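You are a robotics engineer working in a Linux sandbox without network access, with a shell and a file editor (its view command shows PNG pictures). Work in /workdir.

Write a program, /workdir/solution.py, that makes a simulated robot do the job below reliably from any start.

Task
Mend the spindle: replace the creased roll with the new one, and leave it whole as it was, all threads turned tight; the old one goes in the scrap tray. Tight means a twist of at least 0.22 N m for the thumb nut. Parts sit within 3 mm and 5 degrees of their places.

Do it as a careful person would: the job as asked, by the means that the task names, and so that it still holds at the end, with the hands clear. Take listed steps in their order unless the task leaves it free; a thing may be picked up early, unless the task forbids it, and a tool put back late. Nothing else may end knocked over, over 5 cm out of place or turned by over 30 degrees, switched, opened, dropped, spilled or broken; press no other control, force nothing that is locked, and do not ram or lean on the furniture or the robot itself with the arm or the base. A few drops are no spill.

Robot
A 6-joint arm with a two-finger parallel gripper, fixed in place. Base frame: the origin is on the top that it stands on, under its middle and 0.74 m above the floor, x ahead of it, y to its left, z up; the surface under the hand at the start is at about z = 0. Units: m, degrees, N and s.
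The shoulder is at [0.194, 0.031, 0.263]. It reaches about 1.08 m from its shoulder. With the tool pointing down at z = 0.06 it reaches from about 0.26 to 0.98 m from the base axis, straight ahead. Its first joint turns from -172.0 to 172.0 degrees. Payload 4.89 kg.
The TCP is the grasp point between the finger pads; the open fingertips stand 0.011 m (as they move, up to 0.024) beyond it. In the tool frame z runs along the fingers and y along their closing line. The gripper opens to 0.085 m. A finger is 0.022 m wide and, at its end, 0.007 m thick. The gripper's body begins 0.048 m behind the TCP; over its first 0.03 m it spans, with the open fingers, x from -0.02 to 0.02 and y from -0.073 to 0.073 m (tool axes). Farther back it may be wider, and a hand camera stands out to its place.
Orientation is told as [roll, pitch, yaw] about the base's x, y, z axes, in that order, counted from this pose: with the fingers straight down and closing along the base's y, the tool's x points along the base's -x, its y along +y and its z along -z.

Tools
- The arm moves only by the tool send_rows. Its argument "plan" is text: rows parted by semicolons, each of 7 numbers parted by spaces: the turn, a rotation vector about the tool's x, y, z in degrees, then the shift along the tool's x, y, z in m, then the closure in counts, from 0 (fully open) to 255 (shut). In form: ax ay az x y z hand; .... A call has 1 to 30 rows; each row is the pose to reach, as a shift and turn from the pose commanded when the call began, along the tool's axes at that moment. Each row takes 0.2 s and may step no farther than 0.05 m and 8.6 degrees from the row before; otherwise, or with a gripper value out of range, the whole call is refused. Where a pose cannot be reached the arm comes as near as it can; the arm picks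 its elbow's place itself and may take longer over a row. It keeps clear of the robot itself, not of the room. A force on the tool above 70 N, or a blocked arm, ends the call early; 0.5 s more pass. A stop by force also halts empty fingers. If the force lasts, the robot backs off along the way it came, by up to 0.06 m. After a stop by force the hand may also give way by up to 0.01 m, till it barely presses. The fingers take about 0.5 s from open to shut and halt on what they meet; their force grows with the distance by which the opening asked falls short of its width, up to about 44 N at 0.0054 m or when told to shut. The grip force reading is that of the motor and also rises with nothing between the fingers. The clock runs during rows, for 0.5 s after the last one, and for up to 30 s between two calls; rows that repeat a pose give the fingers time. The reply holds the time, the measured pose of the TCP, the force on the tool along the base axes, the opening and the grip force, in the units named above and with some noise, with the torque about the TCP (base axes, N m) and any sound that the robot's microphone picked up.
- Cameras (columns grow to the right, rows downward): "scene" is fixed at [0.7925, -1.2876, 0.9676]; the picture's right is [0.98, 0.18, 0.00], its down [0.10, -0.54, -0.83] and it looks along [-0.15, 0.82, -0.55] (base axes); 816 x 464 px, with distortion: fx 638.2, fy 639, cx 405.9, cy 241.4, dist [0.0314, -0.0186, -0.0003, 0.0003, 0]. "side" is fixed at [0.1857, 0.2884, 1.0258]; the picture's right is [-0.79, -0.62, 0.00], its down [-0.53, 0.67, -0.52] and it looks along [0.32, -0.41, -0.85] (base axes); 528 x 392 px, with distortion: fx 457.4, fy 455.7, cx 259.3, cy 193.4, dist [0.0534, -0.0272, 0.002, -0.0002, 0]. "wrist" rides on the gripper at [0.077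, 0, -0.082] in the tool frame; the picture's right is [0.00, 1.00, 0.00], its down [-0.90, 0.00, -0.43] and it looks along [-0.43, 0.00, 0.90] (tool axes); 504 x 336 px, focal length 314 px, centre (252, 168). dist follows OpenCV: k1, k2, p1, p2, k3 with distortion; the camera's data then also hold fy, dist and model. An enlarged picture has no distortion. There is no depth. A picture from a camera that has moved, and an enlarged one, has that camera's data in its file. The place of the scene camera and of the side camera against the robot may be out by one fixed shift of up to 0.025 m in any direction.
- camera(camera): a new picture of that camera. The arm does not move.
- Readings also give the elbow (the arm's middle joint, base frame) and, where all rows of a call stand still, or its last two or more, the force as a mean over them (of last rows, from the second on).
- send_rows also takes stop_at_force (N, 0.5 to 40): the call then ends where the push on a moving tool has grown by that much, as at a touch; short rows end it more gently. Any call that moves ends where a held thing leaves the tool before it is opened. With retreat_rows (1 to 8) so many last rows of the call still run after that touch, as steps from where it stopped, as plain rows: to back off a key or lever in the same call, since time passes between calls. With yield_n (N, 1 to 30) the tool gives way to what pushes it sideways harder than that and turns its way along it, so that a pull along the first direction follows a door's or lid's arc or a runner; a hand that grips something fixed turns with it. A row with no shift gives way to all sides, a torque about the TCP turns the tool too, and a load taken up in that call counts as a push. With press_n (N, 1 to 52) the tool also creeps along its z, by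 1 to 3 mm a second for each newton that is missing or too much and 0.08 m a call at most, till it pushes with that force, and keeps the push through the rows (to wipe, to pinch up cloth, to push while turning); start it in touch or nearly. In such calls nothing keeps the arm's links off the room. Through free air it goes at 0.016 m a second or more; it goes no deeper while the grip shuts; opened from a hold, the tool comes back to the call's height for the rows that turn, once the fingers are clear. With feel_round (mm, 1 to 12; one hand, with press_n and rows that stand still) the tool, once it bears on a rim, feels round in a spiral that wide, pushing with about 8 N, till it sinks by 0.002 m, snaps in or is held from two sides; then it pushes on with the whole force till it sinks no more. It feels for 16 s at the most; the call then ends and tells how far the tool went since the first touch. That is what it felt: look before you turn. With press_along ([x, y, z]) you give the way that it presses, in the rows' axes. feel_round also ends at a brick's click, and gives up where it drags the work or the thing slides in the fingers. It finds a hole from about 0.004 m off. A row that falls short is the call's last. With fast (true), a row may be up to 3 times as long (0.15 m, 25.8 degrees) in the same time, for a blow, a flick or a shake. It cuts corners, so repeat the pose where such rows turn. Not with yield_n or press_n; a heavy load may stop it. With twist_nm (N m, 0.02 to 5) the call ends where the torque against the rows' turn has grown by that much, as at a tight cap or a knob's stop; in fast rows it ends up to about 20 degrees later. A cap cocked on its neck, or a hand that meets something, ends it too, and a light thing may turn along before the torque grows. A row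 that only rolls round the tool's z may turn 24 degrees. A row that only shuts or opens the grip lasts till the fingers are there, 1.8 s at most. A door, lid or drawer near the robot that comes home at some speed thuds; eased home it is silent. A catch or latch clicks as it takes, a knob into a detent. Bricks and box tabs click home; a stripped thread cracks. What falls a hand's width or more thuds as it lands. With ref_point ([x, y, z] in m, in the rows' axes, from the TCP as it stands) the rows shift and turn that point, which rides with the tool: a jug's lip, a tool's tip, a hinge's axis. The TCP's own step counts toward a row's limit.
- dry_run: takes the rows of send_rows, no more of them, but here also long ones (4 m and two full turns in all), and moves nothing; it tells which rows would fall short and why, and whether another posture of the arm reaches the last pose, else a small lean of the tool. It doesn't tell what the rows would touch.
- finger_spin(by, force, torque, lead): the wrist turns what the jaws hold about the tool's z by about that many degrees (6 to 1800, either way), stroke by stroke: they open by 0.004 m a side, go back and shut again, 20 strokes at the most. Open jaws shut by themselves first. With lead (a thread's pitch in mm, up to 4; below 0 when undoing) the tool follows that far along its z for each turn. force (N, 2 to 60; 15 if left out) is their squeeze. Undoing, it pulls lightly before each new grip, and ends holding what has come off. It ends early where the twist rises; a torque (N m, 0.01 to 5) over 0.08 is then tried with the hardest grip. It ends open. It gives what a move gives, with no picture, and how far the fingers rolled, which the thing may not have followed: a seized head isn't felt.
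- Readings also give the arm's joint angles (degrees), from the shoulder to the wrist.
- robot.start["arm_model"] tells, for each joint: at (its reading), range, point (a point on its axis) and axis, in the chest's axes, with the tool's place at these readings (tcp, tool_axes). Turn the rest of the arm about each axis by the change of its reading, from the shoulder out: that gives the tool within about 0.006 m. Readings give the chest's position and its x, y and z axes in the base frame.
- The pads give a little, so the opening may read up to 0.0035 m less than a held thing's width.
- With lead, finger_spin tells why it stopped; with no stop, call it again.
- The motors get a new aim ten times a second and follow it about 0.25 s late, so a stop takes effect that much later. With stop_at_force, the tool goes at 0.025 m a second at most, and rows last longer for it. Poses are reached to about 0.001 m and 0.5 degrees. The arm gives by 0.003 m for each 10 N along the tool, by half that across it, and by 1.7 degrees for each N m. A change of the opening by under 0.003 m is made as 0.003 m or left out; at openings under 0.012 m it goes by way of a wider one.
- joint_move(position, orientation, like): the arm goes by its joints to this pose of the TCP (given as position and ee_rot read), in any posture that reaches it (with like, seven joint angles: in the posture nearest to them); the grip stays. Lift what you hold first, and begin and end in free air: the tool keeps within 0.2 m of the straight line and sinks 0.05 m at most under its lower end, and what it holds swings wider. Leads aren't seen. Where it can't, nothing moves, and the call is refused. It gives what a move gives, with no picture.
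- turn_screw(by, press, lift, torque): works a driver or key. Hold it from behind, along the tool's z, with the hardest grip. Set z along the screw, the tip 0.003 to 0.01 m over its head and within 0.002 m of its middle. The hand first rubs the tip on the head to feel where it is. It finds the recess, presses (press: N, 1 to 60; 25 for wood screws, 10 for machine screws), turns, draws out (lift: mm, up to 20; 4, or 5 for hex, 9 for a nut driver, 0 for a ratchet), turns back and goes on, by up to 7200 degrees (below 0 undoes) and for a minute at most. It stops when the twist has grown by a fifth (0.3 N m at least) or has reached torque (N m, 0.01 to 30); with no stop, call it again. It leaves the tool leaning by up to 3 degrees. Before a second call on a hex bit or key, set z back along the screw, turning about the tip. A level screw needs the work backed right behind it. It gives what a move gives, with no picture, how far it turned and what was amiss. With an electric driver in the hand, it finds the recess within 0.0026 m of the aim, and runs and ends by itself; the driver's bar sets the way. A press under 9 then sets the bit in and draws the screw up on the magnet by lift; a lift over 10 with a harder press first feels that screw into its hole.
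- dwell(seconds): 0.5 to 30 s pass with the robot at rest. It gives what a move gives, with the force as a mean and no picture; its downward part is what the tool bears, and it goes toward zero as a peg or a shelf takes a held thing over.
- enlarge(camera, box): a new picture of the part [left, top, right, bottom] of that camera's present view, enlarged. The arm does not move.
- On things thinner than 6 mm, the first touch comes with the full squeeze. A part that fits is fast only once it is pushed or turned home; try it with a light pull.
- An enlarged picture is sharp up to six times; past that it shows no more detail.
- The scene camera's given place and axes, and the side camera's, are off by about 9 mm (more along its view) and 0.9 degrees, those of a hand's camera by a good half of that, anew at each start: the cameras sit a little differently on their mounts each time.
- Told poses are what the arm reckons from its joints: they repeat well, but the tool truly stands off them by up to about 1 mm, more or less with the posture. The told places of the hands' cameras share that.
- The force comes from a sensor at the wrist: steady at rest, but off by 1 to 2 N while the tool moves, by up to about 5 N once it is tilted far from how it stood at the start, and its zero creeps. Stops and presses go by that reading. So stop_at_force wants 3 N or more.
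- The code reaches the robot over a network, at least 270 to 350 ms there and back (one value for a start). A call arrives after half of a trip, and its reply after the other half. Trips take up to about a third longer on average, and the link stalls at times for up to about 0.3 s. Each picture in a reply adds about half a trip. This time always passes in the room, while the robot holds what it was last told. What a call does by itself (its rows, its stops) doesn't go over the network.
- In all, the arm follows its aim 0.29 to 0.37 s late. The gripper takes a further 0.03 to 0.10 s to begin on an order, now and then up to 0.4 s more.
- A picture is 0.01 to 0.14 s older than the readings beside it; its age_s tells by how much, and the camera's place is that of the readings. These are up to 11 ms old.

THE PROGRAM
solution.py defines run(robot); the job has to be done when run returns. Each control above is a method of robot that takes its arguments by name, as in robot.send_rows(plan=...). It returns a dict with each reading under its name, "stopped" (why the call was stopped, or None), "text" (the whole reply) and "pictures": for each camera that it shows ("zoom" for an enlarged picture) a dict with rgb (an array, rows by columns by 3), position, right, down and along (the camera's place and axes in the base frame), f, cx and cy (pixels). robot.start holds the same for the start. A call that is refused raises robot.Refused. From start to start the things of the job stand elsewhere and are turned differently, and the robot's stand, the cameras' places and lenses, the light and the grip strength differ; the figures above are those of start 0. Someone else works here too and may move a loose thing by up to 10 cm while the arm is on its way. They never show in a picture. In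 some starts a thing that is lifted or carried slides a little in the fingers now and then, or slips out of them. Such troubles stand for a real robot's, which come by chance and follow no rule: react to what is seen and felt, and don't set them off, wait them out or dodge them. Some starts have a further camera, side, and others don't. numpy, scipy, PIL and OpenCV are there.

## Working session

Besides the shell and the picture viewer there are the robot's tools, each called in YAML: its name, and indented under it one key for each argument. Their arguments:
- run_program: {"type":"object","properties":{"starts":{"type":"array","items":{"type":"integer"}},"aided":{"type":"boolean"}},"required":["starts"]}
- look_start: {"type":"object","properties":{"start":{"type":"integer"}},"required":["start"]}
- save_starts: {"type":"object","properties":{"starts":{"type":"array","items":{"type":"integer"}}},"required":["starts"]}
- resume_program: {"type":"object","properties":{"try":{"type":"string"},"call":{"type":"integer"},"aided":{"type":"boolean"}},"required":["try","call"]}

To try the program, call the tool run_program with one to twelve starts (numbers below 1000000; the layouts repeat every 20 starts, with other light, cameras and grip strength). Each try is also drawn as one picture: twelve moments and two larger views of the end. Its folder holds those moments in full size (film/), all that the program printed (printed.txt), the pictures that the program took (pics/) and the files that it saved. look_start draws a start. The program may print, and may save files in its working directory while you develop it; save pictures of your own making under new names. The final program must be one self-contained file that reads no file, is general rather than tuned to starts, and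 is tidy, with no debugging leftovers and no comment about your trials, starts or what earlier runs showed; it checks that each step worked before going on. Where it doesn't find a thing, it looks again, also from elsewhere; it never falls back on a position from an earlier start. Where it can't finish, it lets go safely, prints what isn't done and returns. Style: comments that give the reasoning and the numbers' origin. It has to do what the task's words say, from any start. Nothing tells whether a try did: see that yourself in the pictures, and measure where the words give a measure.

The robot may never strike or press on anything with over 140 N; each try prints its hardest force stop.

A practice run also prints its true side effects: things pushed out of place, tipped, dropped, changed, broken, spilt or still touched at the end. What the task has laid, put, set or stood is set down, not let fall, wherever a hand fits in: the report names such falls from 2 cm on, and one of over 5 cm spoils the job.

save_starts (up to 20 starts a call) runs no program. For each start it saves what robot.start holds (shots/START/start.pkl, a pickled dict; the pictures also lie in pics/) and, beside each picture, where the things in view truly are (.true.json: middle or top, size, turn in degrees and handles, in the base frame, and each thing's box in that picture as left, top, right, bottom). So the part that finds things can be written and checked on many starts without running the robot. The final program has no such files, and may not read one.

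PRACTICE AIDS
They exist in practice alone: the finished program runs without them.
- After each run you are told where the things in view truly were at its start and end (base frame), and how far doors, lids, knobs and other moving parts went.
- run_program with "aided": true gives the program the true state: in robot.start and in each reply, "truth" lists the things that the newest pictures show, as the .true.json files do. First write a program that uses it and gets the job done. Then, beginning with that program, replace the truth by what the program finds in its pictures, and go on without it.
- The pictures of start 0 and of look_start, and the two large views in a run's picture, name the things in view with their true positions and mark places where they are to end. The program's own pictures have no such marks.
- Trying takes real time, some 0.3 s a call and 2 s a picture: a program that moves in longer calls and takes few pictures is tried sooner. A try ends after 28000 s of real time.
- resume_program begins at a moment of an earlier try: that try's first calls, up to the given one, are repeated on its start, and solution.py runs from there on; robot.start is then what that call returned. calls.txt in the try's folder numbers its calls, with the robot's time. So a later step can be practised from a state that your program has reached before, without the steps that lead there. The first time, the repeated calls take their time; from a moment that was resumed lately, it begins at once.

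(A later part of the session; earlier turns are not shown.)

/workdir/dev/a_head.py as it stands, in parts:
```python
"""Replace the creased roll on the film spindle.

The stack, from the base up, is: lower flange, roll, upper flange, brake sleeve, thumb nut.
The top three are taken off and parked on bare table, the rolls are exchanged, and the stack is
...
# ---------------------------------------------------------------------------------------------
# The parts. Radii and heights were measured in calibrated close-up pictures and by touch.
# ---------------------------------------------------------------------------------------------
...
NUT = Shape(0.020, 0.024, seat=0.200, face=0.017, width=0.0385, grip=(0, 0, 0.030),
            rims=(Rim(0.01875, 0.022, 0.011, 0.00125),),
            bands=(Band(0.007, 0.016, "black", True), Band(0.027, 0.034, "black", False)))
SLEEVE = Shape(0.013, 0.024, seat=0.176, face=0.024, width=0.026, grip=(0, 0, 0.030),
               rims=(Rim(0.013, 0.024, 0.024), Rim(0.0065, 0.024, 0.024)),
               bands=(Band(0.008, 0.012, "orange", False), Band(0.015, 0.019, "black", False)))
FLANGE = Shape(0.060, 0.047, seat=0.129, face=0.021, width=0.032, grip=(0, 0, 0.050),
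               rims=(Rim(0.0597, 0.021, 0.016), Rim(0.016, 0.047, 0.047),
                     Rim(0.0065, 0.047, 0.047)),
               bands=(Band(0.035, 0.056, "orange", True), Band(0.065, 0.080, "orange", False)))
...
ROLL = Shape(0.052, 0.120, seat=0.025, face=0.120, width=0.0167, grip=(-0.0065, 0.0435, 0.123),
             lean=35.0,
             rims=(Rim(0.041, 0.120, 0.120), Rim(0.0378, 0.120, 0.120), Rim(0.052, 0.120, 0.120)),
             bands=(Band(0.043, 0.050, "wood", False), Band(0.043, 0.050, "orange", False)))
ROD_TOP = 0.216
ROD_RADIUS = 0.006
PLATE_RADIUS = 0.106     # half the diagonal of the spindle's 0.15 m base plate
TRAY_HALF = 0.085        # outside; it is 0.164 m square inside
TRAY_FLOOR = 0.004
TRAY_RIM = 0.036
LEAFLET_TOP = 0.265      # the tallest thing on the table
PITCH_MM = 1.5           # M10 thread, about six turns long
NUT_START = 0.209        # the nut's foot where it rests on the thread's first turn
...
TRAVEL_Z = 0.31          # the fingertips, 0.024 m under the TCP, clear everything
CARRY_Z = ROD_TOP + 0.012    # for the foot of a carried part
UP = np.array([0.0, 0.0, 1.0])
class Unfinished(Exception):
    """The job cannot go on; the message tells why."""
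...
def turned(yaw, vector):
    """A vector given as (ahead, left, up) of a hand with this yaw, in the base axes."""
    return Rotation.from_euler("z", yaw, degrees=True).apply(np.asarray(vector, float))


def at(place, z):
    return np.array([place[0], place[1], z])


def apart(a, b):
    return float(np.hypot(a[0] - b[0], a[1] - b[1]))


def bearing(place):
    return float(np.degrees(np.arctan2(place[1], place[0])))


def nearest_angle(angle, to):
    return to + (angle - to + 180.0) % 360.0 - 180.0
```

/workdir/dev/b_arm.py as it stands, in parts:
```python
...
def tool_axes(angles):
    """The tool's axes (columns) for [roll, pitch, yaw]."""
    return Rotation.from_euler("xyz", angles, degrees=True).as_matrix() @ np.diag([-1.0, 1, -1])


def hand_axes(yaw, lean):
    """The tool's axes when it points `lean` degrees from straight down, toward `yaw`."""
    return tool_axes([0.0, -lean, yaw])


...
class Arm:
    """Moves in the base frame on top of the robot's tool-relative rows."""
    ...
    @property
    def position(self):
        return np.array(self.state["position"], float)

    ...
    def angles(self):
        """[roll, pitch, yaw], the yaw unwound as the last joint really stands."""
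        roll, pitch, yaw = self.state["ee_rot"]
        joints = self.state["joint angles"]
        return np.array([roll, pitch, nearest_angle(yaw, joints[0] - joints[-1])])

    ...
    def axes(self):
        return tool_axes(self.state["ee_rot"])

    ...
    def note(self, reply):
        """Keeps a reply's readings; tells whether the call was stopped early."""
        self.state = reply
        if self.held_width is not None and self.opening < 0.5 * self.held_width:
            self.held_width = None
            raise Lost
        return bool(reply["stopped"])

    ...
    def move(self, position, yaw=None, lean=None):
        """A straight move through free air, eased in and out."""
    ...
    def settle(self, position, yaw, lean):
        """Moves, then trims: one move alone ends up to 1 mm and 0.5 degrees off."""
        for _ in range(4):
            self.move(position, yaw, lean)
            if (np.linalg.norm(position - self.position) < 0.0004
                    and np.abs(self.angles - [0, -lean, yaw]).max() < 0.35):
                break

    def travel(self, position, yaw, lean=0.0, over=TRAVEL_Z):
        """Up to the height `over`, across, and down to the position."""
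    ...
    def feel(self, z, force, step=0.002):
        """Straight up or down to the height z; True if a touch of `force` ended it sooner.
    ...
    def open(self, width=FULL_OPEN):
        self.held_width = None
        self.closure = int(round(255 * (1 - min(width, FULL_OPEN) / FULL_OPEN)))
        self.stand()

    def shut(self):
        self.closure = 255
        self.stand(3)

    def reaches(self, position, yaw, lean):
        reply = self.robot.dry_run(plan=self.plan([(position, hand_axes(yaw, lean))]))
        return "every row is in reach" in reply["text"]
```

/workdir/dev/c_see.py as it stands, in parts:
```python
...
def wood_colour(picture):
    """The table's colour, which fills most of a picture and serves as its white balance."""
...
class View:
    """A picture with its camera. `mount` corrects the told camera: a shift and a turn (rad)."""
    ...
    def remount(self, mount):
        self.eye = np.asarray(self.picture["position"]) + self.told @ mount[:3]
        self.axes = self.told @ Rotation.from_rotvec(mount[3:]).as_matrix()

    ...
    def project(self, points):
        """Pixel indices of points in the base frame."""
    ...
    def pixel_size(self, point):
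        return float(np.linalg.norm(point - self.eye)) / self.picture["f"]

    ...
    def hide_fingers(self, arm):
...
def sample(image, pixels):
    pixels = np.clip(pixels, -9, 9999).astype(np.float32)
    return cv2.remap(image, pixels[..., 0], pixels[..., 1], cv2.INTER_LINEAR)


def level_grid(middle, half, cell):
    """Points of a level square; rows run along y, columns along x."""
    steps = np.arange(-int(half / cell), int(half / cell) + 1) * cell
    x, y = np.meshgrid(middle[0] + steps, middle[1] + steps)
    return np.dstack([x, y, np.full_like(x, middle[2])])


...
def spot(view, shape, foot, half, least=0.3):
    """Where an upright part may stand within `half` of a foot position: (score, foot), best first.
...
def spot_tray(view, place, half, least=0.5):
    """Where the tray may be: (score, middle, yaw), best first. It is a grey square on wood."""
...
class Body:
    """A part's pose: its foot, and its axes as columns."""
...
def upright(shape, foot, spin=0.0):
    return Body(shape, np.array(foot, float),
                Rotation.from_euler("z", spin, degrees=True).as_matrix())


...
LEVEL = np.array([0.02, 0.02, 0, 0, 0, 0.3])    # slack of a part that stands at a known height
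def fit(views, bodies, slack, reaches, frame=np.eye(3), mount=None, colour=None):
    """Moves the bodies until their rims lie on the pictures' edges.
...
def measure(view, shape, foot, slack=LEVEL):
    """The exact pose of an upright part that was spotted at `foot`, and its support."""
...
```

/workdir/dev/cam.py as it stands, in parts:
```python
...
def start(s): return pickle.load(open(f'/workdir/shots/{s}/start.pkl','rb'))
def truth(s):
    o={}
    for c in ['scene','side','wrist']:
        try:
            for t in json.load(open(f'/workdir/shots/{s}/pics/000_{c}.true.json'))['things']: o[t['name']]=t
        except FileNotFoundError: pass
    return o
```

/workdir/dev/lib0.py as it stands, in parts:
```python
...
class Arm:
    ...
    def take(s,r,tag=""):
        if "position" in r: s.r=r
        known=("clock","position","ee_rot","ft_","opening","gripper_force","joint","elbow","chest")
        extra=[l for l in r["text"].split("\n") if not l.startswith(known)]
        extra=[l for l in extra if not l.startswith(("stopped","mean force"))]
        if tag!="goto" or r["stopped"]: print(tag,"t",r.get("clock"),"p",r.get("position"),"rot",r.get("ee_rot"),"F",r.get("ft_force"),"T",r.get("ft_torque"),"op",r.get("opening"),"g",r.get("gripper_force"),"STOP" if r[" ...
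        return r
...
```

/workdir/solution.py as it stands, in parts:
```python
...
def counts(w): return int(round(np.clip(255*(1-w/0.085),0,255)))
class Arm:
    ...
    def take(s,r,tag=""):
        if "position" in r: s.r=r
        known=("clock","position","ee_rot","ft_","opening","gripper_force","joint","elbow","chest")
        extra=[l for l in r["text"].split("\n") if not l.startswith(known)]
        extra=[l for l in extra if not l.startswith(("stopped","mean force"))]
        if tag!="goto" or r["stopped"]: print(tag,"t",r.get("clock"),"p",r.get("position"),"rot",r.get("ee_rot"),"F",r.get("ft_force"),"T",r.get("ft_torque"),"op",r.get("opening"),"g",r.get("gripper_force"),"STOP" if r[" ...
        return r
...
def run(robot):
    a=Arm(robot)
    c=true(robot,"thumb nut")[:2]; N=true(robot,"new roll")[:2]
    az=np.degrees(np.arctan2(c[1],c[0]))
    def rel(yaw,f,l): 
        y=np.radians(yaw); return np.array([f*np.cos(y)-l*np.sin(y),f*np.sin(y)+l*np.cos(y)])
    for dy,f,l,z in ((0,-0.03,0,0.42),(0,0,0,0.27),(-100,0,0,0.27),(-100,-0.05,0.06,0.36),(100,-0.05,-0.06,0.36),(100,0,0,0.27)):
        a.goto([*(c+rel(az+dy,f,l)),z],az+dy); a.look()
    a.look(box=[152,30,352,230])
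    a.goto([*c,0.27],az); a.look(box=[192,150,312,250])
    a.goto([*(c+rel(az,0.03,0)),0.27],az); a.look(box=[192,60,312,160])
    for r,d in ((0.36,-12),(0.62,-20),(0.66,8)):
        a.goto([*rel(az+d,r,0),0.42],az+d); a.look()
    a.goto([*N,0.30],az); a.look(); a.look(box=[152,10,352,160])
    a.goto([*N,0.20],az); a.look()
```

```bash
cd /workdir; cat > dev/d_job.py <<'EOF'
# ---------------------------------------------------------------------------------------------
# The job
# ---------------------------------------------------------------------------------------------

# Balls (x, y, z, radius in the tool's axes) that wrap the hand above its fingers: knuckles, body,
# wrist and camera.
HAND = np.array([(0, 0.05, -0.055, 0.027), (0, -0.05, -0.055, 0.027), (0, 0, -0.09, 0.05),
                 (0, 0, -0.15, 0.075), (0, 0, -0.22, 0.06),
                 (0.085, 0.02, -0.095, 0.032), (0.085, -0.02, -0.095, 0.032)])
GAP = 0.009          # between each pad and a part that the fingers come down around
TRIES = 5            # for each step that can be tried again
MAP_HALF, MAP_CELL = 0.75, 0.01


@dataclass
class Thing:
    name: str
    shape: Shape
    foot: np.ndarray = None     # where it was last seen or put
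    twist: float = 0.0          # how far the hand has turned it since the start


class Job:
    def __init__(self, robot):
        self.robot = robot
        self.arm = Arm(robot)
        self.mount = np.zeros(6)    # the wrist camera's mounting error
        self.wood = None            # the table's colour in that camera
        self.axis = None            # of the spindle, on the table
        self.tray = None
        self.tray_yaw = 0.0
        self.bare = None            # maps: distance to anything that is not bare table,
        self.room = None            # and to anything that is not one of the job's things
        self.nut = Thing("thumb nut", NUT)
        self.sleeve = Thing("brake sleeve", SLEEVE)
        self.flange = Thing("upper flange", FLANGE)
        self.old = Thing("creased roll", ROLL)
        self.new = Thing("new roll", ROLL)
        self.things = [self.nut, self.sleeve, self.flange, self.old, self.new]
        self.held = None
        self.hold = None            # the held part's pose in the tool's axes

    # --- looking ---

    def look(self, box=None):
        """A picture of the wrist camera, or an enlarged part of its view."""
        if box is None:
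            picture = self.robot.camera(camera="wrist")["pictures"]["wrist"]
        else:
            picture = self.robot.enlarge(camera="wrist", box=box)["pictures"]["zoom"]
        view = View(picture, self.wood, self.mount)
        view.hide_fingers(self.arm)
        return view

    def close_up(self, view, shape, foot):
        """The part of a fresh view that shows a part, enlarged if that gains anything."""
        middle = foot + UP * shape.face
        half = (shape.radius + 0.014) / view.pixel_size(middle)
        size = np.array(view.rgb.shape[1::-1])
        if 3 * half > size[1]:
            return view
        middle = np.clip(view.project(middle), half, size - half)
        return self.look([int(v) for v in (*(middle - half), *(middle + half))])

    def look_down_on(self, place, z):
        """A view from the height z with the place near the picture's middle, over the fingers."""
        yaw = bearing(place)
        back = min(0.25 * z - 0.04, apart(place, (0, 0)) - 0.33)
        position = at(place, z) - turned(yaw, [back, 0, 0])
        position[:2] *= min(1.0, 0.8 / apart(position, (0, 0)))     # stay well within reach
        self.arm.travel(position, yaw)
        return self.look()

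    def find_spindle(self):
        """Finds the upper flange roughly, then exactly. Returns the views taken."""
        for place in self.spindle_guesses():
            view = self.look_down_on(place, 0.42)
            found = spot(view, FLANGE, at(place, FLANGE.seat), 0.09, least=0.15)
            if found:
                self.wood = wood_colour(view.picture)
                views = self.calibrate(found[0][1])
                if views:
                    return [view] + views
        raise Unfinished("the spindle was not found")

    def spindle_guesses(self):
        """Places to try: from the fixed cameras, then from a sweep with the wrist camera."""
        anywhere = at((0, 0), FLANGE.seat), 0.95, 0.2
        for name, picture in self.robot.start["pictures"].items():
            for _, place in spot(View(picture), FLANGE, *anywhere)[:2]:
                yield place
        ahead = bearing(self.arm.position)
        for turn in (0, 35, -35, 70, -70):
            if abs(ahead + turn) <= 90:
                self.arm.travel(turned(ahead + turn, [0.4, 0, 0.48]), ahead + turn, over=0.42)
                scene = self.robot.camera(camera="scene")["pictures"]["scene"]
                for view in (self.look(), View(scene)):
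                    for _, place in spot(view, FLANGE, *anywhere)[:2]:
                        yield place

    def calibrate(self, place):
        """Fits the spindle's axis and the wrist camera's mounting together.

        The told camera is some 5 mm off, and the bores leave 0.5 mm. Seen from three sides and
        two heights, flange and nut fit one place only with the right mounting.
        """
        views = []
        for turn, ahead, left, z in ((-100, -0.05, 0.06, 0.36), (-100, 0, 0, 0.27),
                                     (100, -0.05, -0.06, 0.36), (100, 0, 0, 0.27),
                                     (0, 0.025, 0, 0.27), (0, 0, 0, 0.27)):
            yaw = bearing(place) + turn
            self.arm.travel(at(place, z) + turned(yaw, [ahead, left, 0]), yaw, over=0.27)
            views.append(self.look())
        rough = fit(views, [upright(FLANGE, at(place, FLANGE.seat))], LEVEL * [1, 1, 0, 0, 0, 0],
                    (0.02, 0.012, 0.006, 0.003), mount=np.zeros(6), colour="orange")
        flange = rough.bodies[0]
        nut, _ = measure(views[-1], NUT, at(flange.foot, NUT.seat))
        exact = fit(views, [flange, nut], LEVEL, (0.002, 0.001, 0.001), mount=rough.mount)
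        if exact.support < 0.4:
            return None
        self.mount = exact.mount
        self.axis = at(exact.bodies[1].foot, 0.0)     # the nut is true to the rod; the rest has play
        for thing in (self.nut, self.sleeve, self.flange, self.old):
            thing.foot = at(self.axis, thing.shape.seat)
        return views

    def survey(self, views):
        """Looks over the table for the new roll, the tray and bare places."""
        for view in views:
            view.remount(self.mount)
        stands = ((0.36, -25), (0.62, -22), (0.66, 8), (0.45, 30), (0.72, 30), (0.72, -50), (0.4, -60))
        for count, (reach, turn) in enumerate(stands, 1):
            yaw = bearing(self.axis) + turn
            self.arm.travel(turned(yaw, [reach, 0, 0.42]), yaw)
            views.append(self.look())
            if count >= 3:
                rolls = [found for view in views for found in self.sightings(view, self.new)]
                trays = [found for view in views for found in self.tray_sightings(view, self.axis, 0.65)]
                if rolls and trays:
                    break
        else:
            raise Unfinished(f"the {'scrap tray' if rolls else 'new roll'} was not found")
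        self.new.foot = max(rolls, key=lambda found: found[0])[1]
        _, self.tray, self.tray_yaw = max(trays, key=lambda found: found[0])
        self.map_table(views)

    def map_table(self, views):
        """A spot is bare if any view shows wood there. What is neither bare nor one of the job's
        things (leaflet, robot stand, floor) is taken to be as tall as the leaflet."""
        grid = level_grid(self.axis, MAP_HALF, MAP_CELL)
        bare = np.zeros(grid.shape[:2], bool)
        for view in views:
            bare |= sample(view.colours["wood"] * view.seen, view.project(grid)) > 0.6
        known = bare.copy()
        for place, radius, _ in self.obstacles():
            known |= np.linalg.norm(grid[..., :2] - place[:2], axis=2) < radius + 0.04

        def distances(free):
            free = cv2.medianBlur(free.astype(np.uint8), 3)
            return cv2.distanceTransform(free, cv2.DIST_L2, 5) * MAP_CELL
        self.bare, self.room = distances(bare), distances(known)

    def on_map(self, chart, points):
        cells = (points[None, :, :2] - self.axis[:2]) / MAP_CELL + (len(chart) - 1) / 2
        return sample(chart, cells)[0]

    def obstacles(self, but=None):
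        """(place, radius, top) of upright cylinders around the job's things."""
        found = [(self.axis, PLATE_RADIUS, 0.012), (self.axis, FLANGE.radius, 0.06),
                 (self.axis, ROD_RADIUS, ROD_TOP), (self.tray, 1.35 * TRAY_HALF, TRAY_RIM)]
        return found + [(thing.foot, thing.shape.radius, thing.foot[2] + thing.shape.height)
                        for thing in self.things if thing is not but and thing is not self.held]

    def on_spindle(self, thing):
        return apart(thing.foot, self.axis) < 0.035

    def in_tray(self, place, margin=0.0):
        local = turned(-self.tray_yaw, place - self.tray)
        return np.abs(local[:2]).max() < TRAY_HALF - margin

    def sightings(self, view, thing, half=0.6):
        """Where a view shows the thing standing on the table, without its look-alikes: the lower
        flange for the upper one, and each roll for the other."""
        middle = self.axis if thing.foot is None else thing.foot
        twins = [other.foot for other in self.things
                 if other is not thing and other.shape is thing.shape and other.foot is not None]
        return [(score, foot) for score, foot in spot(view, thing.shape, at(middle, 0.0), half)
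                if apart(foot, self.axis) > 0.06 + thing.shape.radius
                and all(apart(foot, twin) > 0.08 for twin in twins)]

    @staticmethod
    def tray_sightings(view, place, half):
        """The robot's own stand is a grey square too, so nothing near the base counts."""
        return [found for found in spot_tray(view, place, half) if apart(found[1], (0, 0)) > 0.35]

    def search(self, place):
        """Views of a place, then of the table round it, as long as they are asked for."""
        yield self.look_down_on(place, TRAVEL_Z)
        for turn in (90, 270, 180, 0):
            yield self.look_down_on(place + turned(bearing(place) + turn, [0.16, 0, 0]), 0.36)

    def find(self, thing):
        """Looks for a thing on the table, starting where it last was."""
        for count, view in enumerate(self.search(thing.foot)):
            found = self.sightings(view, thing, 0.35 if count else 0.16)
            if found:
                thing.foot = found[0][1]
                return
        raise Unfinished(f"the {thing.name} was not found standing on the table")

    def find_tray(self):
        for view in self.search(self.tray):
            found = self.tray_sightings(view, self.tray, 0.2)
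            if found:
                _, self.tray, self.tray_yaw = found[0]
                return
        raise Unfinished("the scrap tray was not found")

    def sight(self, thing):
        """Measures a thing under the hand; None if it is not where it was expected."""
        view = self.look()
        found = spot(view, thing.shape, thing.foot, 0.012, least=0.2)
        if not found:
            return None
        foot = found[0][1]
        body, support = measure(self.close_up(view, thing.shape, foot), thing.shape, foot)
        return body if support > 0.35 else None

    # --- handling ---

    def best_yaw(self, thing, foot, wanted):
        """The yaw nearest to `wanted` at which the hand, gripping a part that stands at `foot`,
        has 4 cm of air all round, or as much as can be had, and is within reach."""
        shape = thing.shape
        finger = shape.width / 2 + GAP + 0.004
        balls = np.vstack([HAND] + [(0, side * y, z, radius) for side in (-1, 1) for y, z, radius
                                    in ((finger, 0.012, 0.012), (finger + 0.006, -0.015, 0.017))])

        def crowding(yaw):
            middles = foot + turned(yaw, shape.grip) + balls[:, :3] @ hand_axes(yaw, shape.lean).T
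            sides = [(self.on_map(self.room, middles), LEAFLET_TOP)]
            sides += [(np.linalg.norm(middles[:, :2] - place[:2], axis=1) - radius, top)
                      for place, radius, top in self.obstacles(but=thing)]
            gaps = np.array([np.maximum(side, middles[:, 2] - top) for side, top in sides])
            return (np.maximum(0, 1 - (gaps - balls[:, 3]) / 0.04) ** 3).sum()

        wanted = nearest_angle(wanted, bearing(foot))
        yaws = [yaw for yaw in wanted + np.arange(-300, 301, 10) if abs(yaw - bearing(foot)) < 140]
        for yaw in sorted(yaws, key=lambda yaw: crowding(yaw) + 0.002 * abs(yaw - wanted)):
            grip = foot + turned(yaw, shape.grip)
            if all(self.arm.reaches(at(grip, z), yaw, shape.lean)
                   for z in (grip[2], CARRY_Z + shape.grip[2])):
                return float(yaw)
        raise Unfinished(f"a place of the {thing.name} is out of reach")

    def pick(self, thing):
        """Grips a thing, and measures how it sits in the fingers."""
        shape, arm = thing.shape, self.arm
        for _ in range(TRIES):
            if not self.on_spindle(thing):
                self.find(thing)
            yaw = self.best_yaw(thing, thing.foot, bearing(self.axis) + thing.twist)
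            arm.open(shape.width + 2 * GAP)
            over = thing.foot + turned(yaw, shape.grip) + UP * 0.06
            if self.on_spindle(thing):
                over[2] = max(over[2], ROD_TOP + 0.05)
            arm.travel(at(over, max(over[2], 0.2)), yaw, shape.lean)
            if not arm.feel(over[2], 5, step=0.005):
                body = self.sight(thing)
                if body is not None and self.grip(thing, body, yaw):
                    return
            arm.move(at(arm.position, TRAVEL_Z))
        raise Unfinished(f"the {thing.name} could not be gripped")

    def grip(self, thing, body, yaw):
        shape, arm = thing.shape, self.arm
        thing.foot = body.foot
        goal = body.foot + turned(yaw, shape.grip)
        arm.settle(at(goal, arm.position[2]), yaw, shape.lean)
        if arm.feel(goal[2], 4, step=0.004):
            return False
        arm.settle(goal, yaw, shape.lean)
        arm.shut()
        if abs(arm.opening - shape.width) > 0.003:
            arm.open(shape.width + 2 * GAP)
            return False
        self.take_hold(thing, body)
        return True

    def take_hold(self, thing, body):
        arm = self.arm
        self.held, arm.held_width = thing, thing.shape.width
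        thing.twist -= arm.angles[2]
        foot = arm.axes.T @ (body.foot - arm.position)
        foot[1] = thing.shape.grip[1] * -1      # the pads have centred it along the closing line
        self.hold = Body(thing.shape, foot, arm.axes.T @ body.axes)

    def held_body(self):
        return Body(self.hold.shape, self.arm.position + self.arm.axes @ self.hold.foot,
                    self.arm.axes @ self.hold.axes)

    def check_hold(self):
        """Measures the held part again, as it may have slid or swung between the pads."""
        arm, body = self.arm, self.held_body()
        view = self.close_up(self.look(), body.shape, body.foot)
        slack = np.array([0.005, 0.0005, 0.005, 0, 0.05, 0.3 * (body.shape is NUT)])
        result = fit([view], [body], slack, (0.003, 0.002, 0.001, 0.001), frame=arm.axes)
        body = result.bodies[0]
        if result.support > 0.3 and body.shape is not ROLL:
            self.hold = Body(body.shape, arm.axes.T @ (body.foot - arm.position), arm.axes.T @ body.axes)
        return result

    def pose_for(self, foot, yaw):
        """(position, yaw, lean) of the hand that has the held part upright at `foot`."""
        x, _, z = self.hold.axes[:, 2]
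        lean = float(np.degrees(np.arctan2(-x, -z)))
        return foot - hand_axes(yaw, lean) @ self.hold.foot, yaw, lean

    def carry(self, place, yaw):
        """Lifts the held part until it clears the rod, and brings it over a place."""
        arm = self.arm
        top = arm.position[2] + CARRY_Z - self.held_body().foot[2]
        if self.on_spindle(self.held) and arm.feel(top, 20, step=0.005):
            raise Unfinished(f"the {self.held.name} sticks on the rod")
        arm.move(at(arm.position, top))
        arm.move(*self.pose_for(at(place, CARRY_Z), yaw))
        self.check_hold()
        arm.settle(*self.pose_for(at(place, CARRY_Z), yaw))

    def lower(self, z, force):
        """Lowers the held part toward a foot height; returns the height at which it touched."""
        arm = self.arm
        over = arm.position[2] - self.held_body().foot[2]
        near = z + 0.012
        if arm.position[2] - over < near or not arm.feel(near + over, force, step=0.005):
            arm.feel(z - 0.006 + over, force)
        return self.held_body().foot[2]

    def let_go(self, z):
        """Opens the fingers round the part, which stands at the height z, and rises clear."""
        thing, arm = self.held, self.arm
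        thing.foot = at(self.held_body().foot, z)
        thing.twist += arm.angles[2]
        self.held = None
        arm.open(thing.shape.width + 2 * GAP)
        clear = arm.position[2] + 0.06
        arm.feel(max(clear, ROD_TOP + 0.05) if self.on_spindle(thing) else clear, 8, step=0.005)

    def parking_place(self, thing):
        """A bare place near the spindle, with room for the hand and for the other parts."""
        places = level_grid(self.axis, 0.45, MAP_CELL).reshape(-1, 3)
        gap = self.on_map(self.bare, places)
        for place, radius, _ in self.obstacles(but=thing):
            gap = np.minimum(gap, np.linalg.norm(places[:, :2] - place[:2], axis=1) - radius)
        gap -= thing.shape.radius
        reach = np.linalg.norm(places, axis=1)
        merit = np.minimum(gap, 0.1) - 0.2 * np.linalg.norm(places - self.axis, axis=1)
        merit[(reach < 0.36) | (reach > 0.78) | (gap < 0.03)] = -np.inf
        if not np.isfinite(merit.max()):
            raise Unfinished(f"there is no bare place for the {thing.name}")
        return places[merit.argmax()]

    def park(self, thing):
        place = self.parking_place(thing)
        self.carry(place, self.best_yaw(thing, place, bearing(self.axis)))
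        if self.lower(0.0, 4) > 0.008:
            raise Unfinished(f"something is in the way of the {thing.name}")
        self.let_go(0.0)

    def scrap(self, thing):
        self.carry(self.tray, self.best_yaw(thing, self.tray, bearing(self.tray)))
        if self.lower(TRAY_FLOOR, 5) > 0.014:
            raise Unfinished(f"something is in the way of the {thing.name}")
        self.let_go(TRAY_FLOOR)

    def thread(self, thing, seat):
        """Lowers the held part over the rod, down to the height `seat`."""
        yaw = self.best_yaw(thing, at(self.axis, seat), -thing.twist)
        self.carry(self.axis, yaw)
        z = CARRY_Z
        if thing.shape is not ROLL:
            z = self.lower(max(seat, 0.192), 5)
        if z < 0.19 or thing.shape is ROLL:
            z = self.lower(seat, 8)
        if z > seat + 0.003:
            raise Unfinished(f"the {thing.name} stopped at {z:.4f}")

    def stack(self, thing):
        self.thread(thing, thing.shape.seat)
        self.let_go(thing.shape.seat)

    # --- the nut ---

    def unscrew(self):
        """Turns the nut off its thread and keeps hold of it."""
        arm = self.arm
        self.pick(self.nut)
        self.held, arm.held_width = None, None
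        for _ in range(6):
            arm.note(self.robot.finger_spin(by=-1080, force=40, lead=-PITCH_MM))
            if abs(arm.opening - NUT.width) < 0.003:
                break
        else:
            raise Unfinished("the thumb nut did not come off")
        self.take_hold(self.nut, upright(NUT, arm.position - UP * NUT.grip[2]))

    def screw_on(self, thing):
        arm = self.arm
        self.thread(thing, NUT_START)
        self.held, arm.held_width = None, None
        thing.foot = at(self.axis, NUT.seat)
        for _ in range(5):
            if arm.note(self.robot.finger_spin(by=1080, force=20, lead=PITCH_MM, torque=0.4)):
                break
        arm.open(NUT.width + 2 * GAP)
        arm.feel(ROD_TOP + 0.055, 8, step=0.005)

    def mend(self):
        self.survey(self.find_spindle())
        self.unscrew()
        self.park(self.nut)
        for thing in (self.sleeve, self.flange):
            self.pick(thing)
            self.park(thing)
        self.find_tray()
        self.pick(self.old)
        self.scrap(self.old)
        for thing in (self.new, self.flange, self.sleeve):
            self.pick(thing)
            self.stack(thing)
        self.pick(self.nut)
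        self.screw_on(self.nut)
        self.arm.travel(at(self.axis, 0.38), bearing(self.axis))


def run(robot):
    Job(robot).mend()
EOF
cat > dev/hook.py <<'EOF'


# ---- practice-only logging ----
import traceback
_run=run
class Spy:
    def __init__(s,robot):
        s._r=robot; s.start=robot.start; s.Refused=robot.Refused; s.truth={}; s.n=0; s.job=None; s.log=open("log.txt","w"); s.prev={}; s.rel=None; s.last=robot.start
        s.keep(robot.start)
    def keep(s,r):
        for t in r.get("truth") or []: s.truth[t["name"]]=t
        s.now={t["name"] for t in r.get("truth") or []}
    def say(s,*a): print(f"[{s.n}]",*a,file=s.log,flush=True)
    def __getattr__(s,name):
        def call(**kw):
            r=getattr(s._r,name)(**kw); s.n+=1; s.keep(r)
            if "position" in r:
                s.last=r
                opts={k:v for k,v in kw.items() if k!="plan"}
                known=("clock","position","ee_rot","ft_","opening","gripper_force","joint","elbow","chest","mean force","stopped")
                extra=[l for l in r["text"].split("\n") if not l.startswith(known)]
                s.say("  .",name,opts or "","t",r["clock"],r["position"],r["ee_rot"],"F",r["ft_force"],"T",r["ft_torque"],"op",r["opening"],("STOP "+r["stopped"][:90]) if r["stopped"] else "",extra or "")
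                if any("heard" in l for l in extra): s.say("HEARD",extra)
                if r["stopped"] and "as much as was asked" not in r["stopped"]: s.say("STOP",r["stopped"][:150])
            j=s.job
            for k in s.now:
                t=s.truth[k]; c=np.array(t.get("centre",t.get("top")))
                if j and j.held is not None and j.held.name==k:
                    if "position" in r:
                        rel=np.r_[tool_axes(r["ee_rot"]).T@(c-r["position"])*1e3,t["tilt"]]
                        if s.rel is not None and s.rel[0]==k and np.abs(rel-s.rel[1]).max()>1.9: s.say("SLID",k,np.round(s.rel[1],1),"->",np.round(rel,1),"z",c[2])
                        s.rel=(k,rel)
                    s.prev.pop(k,None)
                else:
                    if s.rel is not None and s.rel[0]==k: s.rel=None
                    if k in s.prev and np.linalg.norm(c-s.prev[k])>0.0045: s.say("MOVED",k,s.prev[k],"->",c,"tilt",t.get("tilt"),"hand",s.last["position"]); s.prev[k]=c
                    s.prev.setdefault(k,c)
            return r
        return call
def run(robot):
    spy=Spy(robot)
    def tf(name):
        t=spy.truth.get(name)
        return None if t is None else np.array(t.get("centre",t.get("top")))
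    def err(name,foot,h):
        c=tf(name)
        return "" if c is None else f"err {np.round((foot+UP*h/2-c)*1e3,1)} tilt {spy.truth[name].get('tilt')} yaw {spy.truth[name].get('yaw')}"
    def wrap(name,after=None):
        f=getattr(Job,name,None)
        if f is None: return
        def g(self,*a,**k):
            spy.job=self
            if after is None: spy.say(name,*[getattr(x,"name","") for x in a])
            try: out=f(self,*a,**k)
            except Exception as e:
                spy.say("EXC in",name,repr(e)); raise
            if after: spy.say(name,after(self,out,*a))
            return out
        setattr(Job,name,g)
    def hold(j,o,*a):
        b=j.held_body() if j.held else None
        if b is None: return "none"
        h=j.hold; x,_,z=h.axes[:,2]
        return f"hold {np.round(h.foot*1e3,1)} lean {np.degrees(np.arctan2(-x,-z)):.1f} sup {getattr(o,'support',o)} "+err(j.held.name,b.foot+(b.axes[:,2]-UP)*b.shape.height/2,b.shape.height)
    for n in ("pick","park","scrap","stack","unscrew","screw_on","find","find_tray","tighten","recover","check_stack","stand_up"): wrap(n)
    wrap("calibrate",lambda j,o,*a:f"{np.round(j.mount*1e3,1)} {j.axis} "+(err('thumb nut',j.nut.foot,0.024) if o else 'FAILED'))
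    wrap("survey",lambda j,o,*a:f"tray {np.round(j.tray,3)} {j.tray_yaw} true {tf('film scrap')} roll "+err('new roll',j.new.foot,0.12))
    wrap("sight",lambda j,o,t,*a:t.name+" "+("NONE" if o is None else err(t.name,o.foot,t.shape.height)))
    wrap("check_hold",hold)
    wrap("lower",lambda j,o,*a:f"{a} -> {o:.4f} "+hold(j,None))
    wrap("best_yaw",lambda j,o,t,f,w,*a:f"{t.name} {np.round(f,3)} wanted {w:.0f} -> {o:.0f}")
    try: _run(spy)
    except Exception: spy.say(traceback.format_exc()); print(traceback.format_exc()[-600:])
EOF
cat > dev/mk.sh <<'EOF'
cd /workdir; cat dev/a_head.py dev/b_arm.py dev/c_see.py dev/d_job.py > dev/full.py
if [ "$1" = clean ]; then cp dev/full.py solution.py; else cat dev/full.py dev/hook.py $1 > solution.py; fi
python3 -m py_compile solution.py
EOF
cat > dev/t2.py <<'EOF'
exec(open('dev/a_head.py').read()+open('dev/b_arm.py').read())
# tool y points left, so a part right of the TCP has negative y
print(hand_axes(0,35), hand_axes(0,35).T@np.array([0,0,1.]), hand_axes(0,35).T@-np.array(ROLL.grip))
EOF
python3 dev/t2.py; sh dev/mk.sh
```

```text
[[-0.81915204  0.          0.57357644]
 [ 0.          1.          0.        ]
 [-0.57357644  0.         -0.81915204]] [-0.57357644  0.         -0.81915204] [ 0.06522541 -0.0435      0.10448395]
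```

run_program:
  starts: [1]
  aided: true

```text
start 1: the program ran to its end; ended at 373 s after 83 calls; force stops 0; side effects: none; picture: runs/011_start1/film.png
truly, at the start (base frame, m): lower flange middle [0.523, -0.113, 0.041], turned -45.0 degrees; new roll middle [0.592, -0.314, 0.06], turned -142.0 degrees; upper flange middle [0.523, -0.113, 0.153], turned -45.0 degrees; brake sleeve middle [0.523, -0.113, 0.188], turned -45.0 degrees; thumb nut middle [0.523, -0.113, 0.212], turned -45.0 degrees; creased roll middle [0.523, -0.113, 0.085], turned -45.0 degrees; film scrap top [0.802, -0.133, 0.004], turned -44.0 degrees
truly, at the end (base frame, m): lower flange middle [0.523, -0.113, 0.041], turned -45.0 degrees; new roll middle [0.592, -0.314, 0.06], turned -142.0 degrees; upper flange middle [0.523, -0.114, 0.153], turned -45.0 degrees; brake sleeve middle [0.523, -0.114, 0.188], turned -48.0 degrees; thumb nut middle [0.364, -0.274, 0.012], turned -57.0 degrees; creased roll middle [0.523, -0.113, 0.085], turned -45.0 degrees; film scrap top [0.802, -0.133, 0.004], turned -44.0 degrees; scrap tray middle [0.802, -0.133, 0.018], turned -44.0 degrees; film spindle leaflet middle [0.423, 0.248, 0.133], turned -43.0 degrees
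^^^^^^^^^^^^^^^^^^^^^^^^^
  File "solution.py", line 862, in carry
    if self.on_spindle(self.held) and arm.feel(top, 20, step=0.005):
                                      ~~~~~~~~^^^^^^^^^^^^^^^^^^^^^
  File "solution.py", line 224, in feel
    if self.send(poses, stop_at_force=force):
       ~~~~~~~~~^^^^^^^^^^^^^^^^^^^^^^^^^^^^
  File "solution.py", line 176, in send
    return self.note(self.robot.send_rows(plan=self.plan(poses), **options))
           ~~~~~~~~~^^^^^^^^^^^^^^^^^^^^^^^^^^^^^^^^^^^^^^^^^^^^^^^^^^^^^^^^
  File "solution.py", line 162, in note
    raise Lost
<run_path>.Lost
```

```bash
cd /workdir; cat > dev/L <<'EOF'
#!/bin/sh
# L run : the summary lines of a run's log
grep -v '^\[[0-9]*\]   \.' /workdir/runs/$1/log.txt | grep '^\[' | cut -c1-190
EOF
chmod +x dev/L; dev/L 011_start1; grep '  \.' runs/011_start1/log.txt | tail -4 | cut -c1-260; grep finger_spin runs/011_start1/log.txt | cut -c1-300
```

```text
[15] calibrate [-2.5  0.8 -3.7 -1.3  4.6  0.3] [ 0.52340447 -0.11329824  0.        ] err [ 0.4 -0.3  0. ] tilt 0 yaw -45.0
[22] survey tray [ 0.807 -0.129  0.004] 48.0 true [ 0.802 -0.133  0.004] roll err [-1.7  1.8  0. ] tilt 0 yaw -142.0
[22] unscrew
[22] pick thumb nut
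[24] best_yaw thumb nut [ 0.523 -0.113  0.2  ] wanted -12 -> -12
[30] sight thumb nut err [ 0.3 -0.3  0. ] tilt 0 yaw -45.0
[42] MOVED thumb nut [ 0.523 -0.113  0.212] -> [ 0.523 -0.113  0.218] tilt 0 hand [0.5234, -0.1132, 0.2358]
[44] STOP it has come off its thread and is still held
[44] MOVED thumb nut [ 0.523 -0.113  0.218] -> [ 0.523 -0.113  0.227] tilt 1 hand [0.5237, -0.1132, 0.2456]
[44] park thumb nut
[46] best_yaw thumb nut [ 0.363 -0.273  0.   ] wanted -12 -> -12
[52] check_hold hold [-0.1 -0.1 30.6] lean -0.5 sup 0.8813559322033898 err [-0.1  0.3 -0.4] tilt 1 yaw -57.0
[59] lower (0.0, 4) -> 0.0002 hold [-0.1 -0.1 30.6] lean -0.5 sup None err [0.1 0.3 0.2] tilt 0 yaw -57.0
[61] pick brake sleeve
[63] best_yaw brake sleeve [ 0.523 -0.113  0.176] wanted -12 -> -12
[70] sight brake sleeve err [ 0.4 -0.3  0. ] tilt 0 yaw -45.0
[80] park brake sleeve
[82] best_yaw brake sleeve [0.663 0.047 0.   ] wanted -12 -> 28
[83] STOP stopped in row 10: the held thing left the tool; the commanded pose is now the measured one
[83] EXC in park Lost()
[83] Traceback (most recent call last):
[78]   . send_rows  t 366.6 [0.5238, -0.1138, 0.2062] [-0.4, 0.1, -12.2] F [-0.2, -0.4, -0.6] T [0.04, -0.05, 0.01] op 0.0441  
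[79]   . send_rows  t 368.0 [0.5229, -0.1136, 0.2057] [0.2, -0.2, -12.2] F [-0.4, -0.4, -0.3] T [0.05, -0.07, 0.0] op 0.0441  
[80]   . send_rows  t 369.8 [0.523, -0.1135, 0.2057] [0.2, -0.2, -12.2] F [-0.8, -0.8, -0.7] T [0.06, -0.11, 0.0] op 0.026  
[83]   . send_rows {'stop_at_force': 20} t 373.3 [0.5229, -0.1132, 0.2515] [0.2, -0.3, -12.2] F [-0.2, -0.2, -1.0] T [0.02, -0.04, 0.0] op 0.0 STOP stopped in row 10: the held thing left the tool; the commanded pose is now the measured on 
[41]   . finger_spin {'by': -1080, 'force': 40, 'lead': -1.5} t 148.4 [0.5234, -0.1132, 0.2331] [0.4, 0.1, 119.0] F [-0.3, -0.2, 0.0] T [0.02, -0.06, -0.02] op 0.0575  ['fingers rolled: -671.0', 'strokes: 6']
[42]   . finger_spin {'by': -1080, 'force': 40, 'lead': -1.5} t 215.6 [0.5234, -0.1132, 0.2358] [-0.7, 0.4, 118.3] F [0.3, -0.4, 0.2] T [0.05, 0.02, -0.01] op 0.0567  ['fingers rolled: -720.0', 'strokes: 5']
[43]   . finger_spin {'by': -1080, 'force': 40, 'lead': -1.5} t 284.5 [0.5234, -0.1132, 0.2391] [0.5, -0.4, 118.1] F [0.2, -0.6, -0.2] T [0.07, 0.01, 0.0] op 0.0567  ['fingers rolled: -720.0', 'strokes: 5']
[44]   . finger_spin {'by': -1080, 'force': 40, 'lead': -1.5} t 303.2 [0.5237, -0.1132, 0.2456] [0.3, -0.4, 118.1] F [0.0, -0.6, -0.7] T [0.07, -0.02, 0.0] op 0.0376 STOP it has come off its thread and is still held ['fingers rolled: -180.0', 'strokes: 2']
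```

```bash
cd /workdir; python3 - <<'EOF'
s=open('dev/b_arm.py').read()
s=s.replace('''        if self.held_width is not None and self.opening < 0.5 * self.held_width:
''','''        if self.held_width is not None and (self.opening < 0.5 * self.held_width
                                            or "left the tool" in reply["text"]):
''')
open('dev/b_arm.py','w').write(s)
s=open('dev/d_job.py').read()
s=s.replace('''        merit = np.minimum(gap, 0.1) - 0.2 * np.linalg.norm(places - self.axis, axis=1)
''','''        merit = (np.minimum(gap, 0.1) + 0.5 * np.minimum(self.on_map(self.room, places), 0.2)
                 - 0.2 * np.linalg.norm(places - self.axis, axis=1))
''')
i=s.index('    def mend(self):')
s=s[:i]+'''    def recover(self, thing):
        """After a part has left the fingers: rises clear and sees where it has come to rest."""
        arm = self.arm
        thing.foot = at(self.held_body().foot, 0.0)
        thing.twist += arm.angles[2]
        self.held = None
        arm.open(thing.shape.width + 2 * GAP)
        if arm.position[2] < TRAVEL_Z:
            arm.feel(TRAVEL_Z, 10, step=0.005)
        if self.on_spindle(thing):
            arm.travel(at(self.axis, TRAVEL_Z), bearing(self.axis))
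            thing.foot = at(self.axis, NUT_START if thing is self.nut else thing.shape.seat)
            if self.sight(thing) is not None:
                return
            thing.foot = at(self.axis, 0.0)
        self.find(thing)

    def bring(self, thing, take, put, arrived):
        for _ in range(TRIES):
            try:
                take(thing)
                put(thing)
            except Lost:
                self.recover(thing)
            if arrived(thing):
                return
        raise Unfinished(f"the {thing.name} could not be brought to its place")

    def mend(self):
        self.survey(self.find_spindle())
        off = lambda thing: not self.on_spindle(thing)
        self.bring(self.nut, self.unscrew, self.park, off)
        for thing in (self.sleeve, self.flange):
            self.bring(thing, self.pick, self.park, off)
        self.find_tray()
        self.bring(self.old, self.pick, self.scrap, lambda thing: self.in_tray(thing.foot))
        for thing in (self.new, self.flange, self.sleeve):
            self.bring(thing, self.pick, self.stack, self.on_spindle)
        self.bring(self.nut, self.pick, self.screw_on, self.on_spindle)
        self.arm.travel(at(self.axis, 0.38), bearing(self.axis))


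def run(robot):
    Job(robot).mend()
'''
s=s.replace("def unscrew(self):","def unscrew(self, thing):")
open('dev/d_job.py','w').write(s)
EOF
sh dev/mk.sh
```

```text
(no output)
```

run_program:
  starts: [1,2,5,9]
  aided: true

```text
start 1: the program ran to its end; ended at 751 s after 272 calls; force stops 0; side effects: film sleeve is still touched; picture: runs/012_start1/film.png
truly, at the start (base frame, m): lower flange middle [0.523, -0.113, 0.041], turned -45.0 degrees; new roll middle [0.592, -0.314, 0.06], turned -142.0 degrees; upper flange middle [0.523, -0.113, 0.153], turned -45.0 degrees; brake sleeve middle [0.523, -0.113, 0.188], turned -45.0 degrees; thumb nut middle [0.523, -0.113, 0.212], turned -45.0 degrees; creased roll middle [0.523, -0.113, 0.085], turned -45.0 degrees; film scrap top [0.802, -0.133, 0.004], turned -44.0 degrees
truly, at the end (base frame, m): lower flange middle [0.523, -0.113, 0.041], turned -46.0 degrees; new roll middle [0.524, -0.114, 0.085], turned -142.0 degrees; upper flange middle [0.524, -0.113, 0.153], turned -62.0 degrees; brake sleeve middle [0.522, -0.112, 0.209], turned -46.0 degrees; thumb nut middle [0.412, -0.313, 0.012], turned -57.0 degrees; creased roll middle [0.807, -0.132, 0.064], turned -43.0 degrees; film scrap top [0.802, -0.133, 0.004], turned -44.0 degrees; scrap tray middle [0.802, -0.133, 0.018], turned -44.0 degrees; film spindle leaflet middle [0.423, 0.248, 0.133], turned -43.0 degrees
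ion.py", line 996, in mend
    self.bring(thing, self.pick, self.stack, self.on_spindle)
    ~~~~~~~~~~^^^^^^^^^^^^^^^^^^^^^^^^^^^^^^^^^^^^^^^^^^^^^^^
  File "solution.py", line 980, in bring
    put(thing)
    ~~~^^^^^^^
  File "solution.py", line 1056, in g
    try: out=f(self,*a,**k)
             ~^^^^^^^^^^^^^
  File "solution.py", line 930, in stack
    self.thread(thing, thing.shape.seat)
    ~~~~~~~~~~~^^^^^^^^^^^^^^^^^^^^^^^^^
  File "solution.py", line 927, in thread
    raise Unfinished(f"the {thing.name} stopped at {z:.4f}")
<run_path>.Unfinished: the brake sleeve stopped at 0.1960

start 2: the program ran to its end; ended at 943 s after 288 calls; force stops 0; side effects: none; picture: runs/012_start2/film.png
truly, at the start (base frame, m): lower flange middle [0.453, -0.255, 0.041], turned -45.0 degrees; new roll middle [0.508, -0.471, 0.06], turned -22.0 degrees; upper flange middle [0.453, -0.255, 0.153], turned -45.0 degrees; brake sleeve middle [0.453, -0.255, 0.188], turned -45.0 degrees; thumb nut middle [0.453, -0.255, 0.212], turned -45.0 degrees; creased roll middle [0.453, -0.255, 0.085], turned -45.0 degrees; film scrap top [0.747, -0.431, 0.004], turned -26.0 degrees; film spindle leaflet middle [0.516, 0.051, 0.133], turned -43.0 degrees
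truly, at the end (base frame, m): lower flange middle [0.453, -0.255, 0.04], turned -45.0 degrees; new roll middle [0.453, -0.254, 0.085], turned -21.0 degrees; upper flange middle [0.452, -0.254, 0.152], turned -45.0 degrees; brake sleeve middle [0.453, -0.254, 0.188], turned -45.0 degrees; thumb nut middle [0.453, -0.255, 0.212], turned 9.0 degrees; creased roll middle [0.754, -0.434, 0.064], turned -46.0 degrees; film spindle leaflet middle [0.516, 0.051, 0.133], turned -43.0 degrees

start 5: the program ran to its end; ended at 646 s after 230 calls; force stops 0; side effects: film flange top is still touched; picture: runs/012_start5/film.png
truly, at the start (base frame, m): lower flange middle [0.219, 0.417, 0.041], turned 45.0 degrees; new roll middle [0.275, 0.575, 0.06], turned 156.0 degrees; upper flange middle [0.219, 0.417, 0.153], turned 45.0 degrees; brake sleeve middle [0.219, 0.417, 0.188], turned 45.0 degrees; thumb nut middle [0.219, 0.417, 0.212], turned 45.0 degrees; creased roll middle [0.219, 0.417, 0.085], turned 45.0 degrees; film scrap top [0.388, 0.749, 0.004], turned 41.0 degrees
truly, at the end (base frame, m): lower flange middle [0.219, 0.417, 0.041], turned 45.0 degrees; new roll middle [0.219, 0.416, 0.085], turned 155.0 degrees; upper flange middle [0.22, 0.417, 0.22], turned 46.0 degrees; brake sleeve middle [0.11, 0.607, 0.012], turned 46.0 degrees; thumb nut middle [0.44, 0.369, 0.012], turned 46.0 degrees; creased roll middle [0.392, 0.753, 0.064], turned 35.0 degrees; film scrap top [0.388, 0.749, 0.004], turned 41.0 degrees; scrap tray middle [0.388, 0.749, 0.018], turned 41.0 degrees
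ion.py", line 996, in mend
    self.bring(thing, self.pick, self.stack, self.on_spindle)
    ~~~~~~~~~~^^^^^^^^^^^^^^^^^^^^^^^^^^^^^^^^^^^^^^^^^^^^^^^
  File "solution.py", line 980, in bring
    put(thing)
    ~~~^^^^^^^
  File "solution.py", line 1056, in g
    try: out=f(self,*a,**k)
             ~^^^^^^^^^^^^^
  File "solution.py", line 930, in stack
    self.thread(thing, thing.shape.seat)
    ~~~~~~~~~~~^^^^^^^^^^^^^^^^^^^^^^^^^
  File "solution.py", line 927, in thread
    raise Unfinished(f"the {thing.name} stopped at {z:.4f}")
<run_path>.Unfinished: the upper flange stopped at 0.1959

start 9: the program ran to its end; ended at 614 s after 216 calls; force stops 0; side effects: film flange top is still touched; picture: runs/012_start9/film.png
truly, at the start (base frame, m): lower flange middle [0.523, -0.255, 0.041], turned -45.0 degrees; new roll middle [0.639, -0.365, 0.06], turned -55.0 degrees; upper flange middle [0.523, -0.255, 0.153], turned -45.0 degrees; brake sleeve middle [0.523, -0.255, 0.188], turned -45.0 degrees; thumb nut middle [0.523, -0.255, 0.212], turned -45.0 degrees; creased roll middle [0.523, -0.255, 0.085], turned -45.0 degrees; film scrap top [0.877, -0.439, 0.004], turned -65.0 degrees; film spindle leaflet middle [0.471, 0.208, 0.133], turned -46.0 degrees
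truly, at the end (base frame, m): lower flange middle [0.523, -0.255, 0.041], turned -45.0 degrees; new roll middle [0.523, -0.255, 0.085], turned -56.0 degrees; upper flange middle [0.522, -0.254, 0.22], turned -44.0 degrees; brake sleeve middle [0.324, -0.344, 0.012], turned -44.0 degrees; thumb nut middle [0.474, -0.475, 0.012], turned -42.0 degrees; creased roll middle [0.882, -0.439, 0.064], turned -45.0 degrees; film scrap top [0.877, -0.439, 0.004], turned -65.0 degrees
ion.py", line 996, in mend
    self.bring(thing, self.pick, self.stack, self.on_spindle)
    ~~~~~~~~~~^^^^^^^^^^^^^^^^^^^^^^^^^^^^^^^^^^^^^^^^^^^^^^^
  File "solution.py", line 980, in bring
    put(thing)
    ~~~^^^^^^^
  File "solution.py", line 1056, in g
    try: out=f(self,*a,**k)
             ~^^^^^^^^^^^^^
  File "solution.py", line 930, in stack
    self.thread(thing, thing.shape.seat)
    ~~~~~~~~~~~^^^^^^^^^^^^^^^^^^^^^^^^^
  File "solution.py", line 927, in thread
    raise Unfinished(f"the {thing.name} stopped at {z:.4f}")
<run_path>.Unfinished: the upper flange stopped at 0.1967
```

```bash
cd /workdir; ls runs | tail -4
```

```text
012_start1
012_start2
012_start5
012_start9
```

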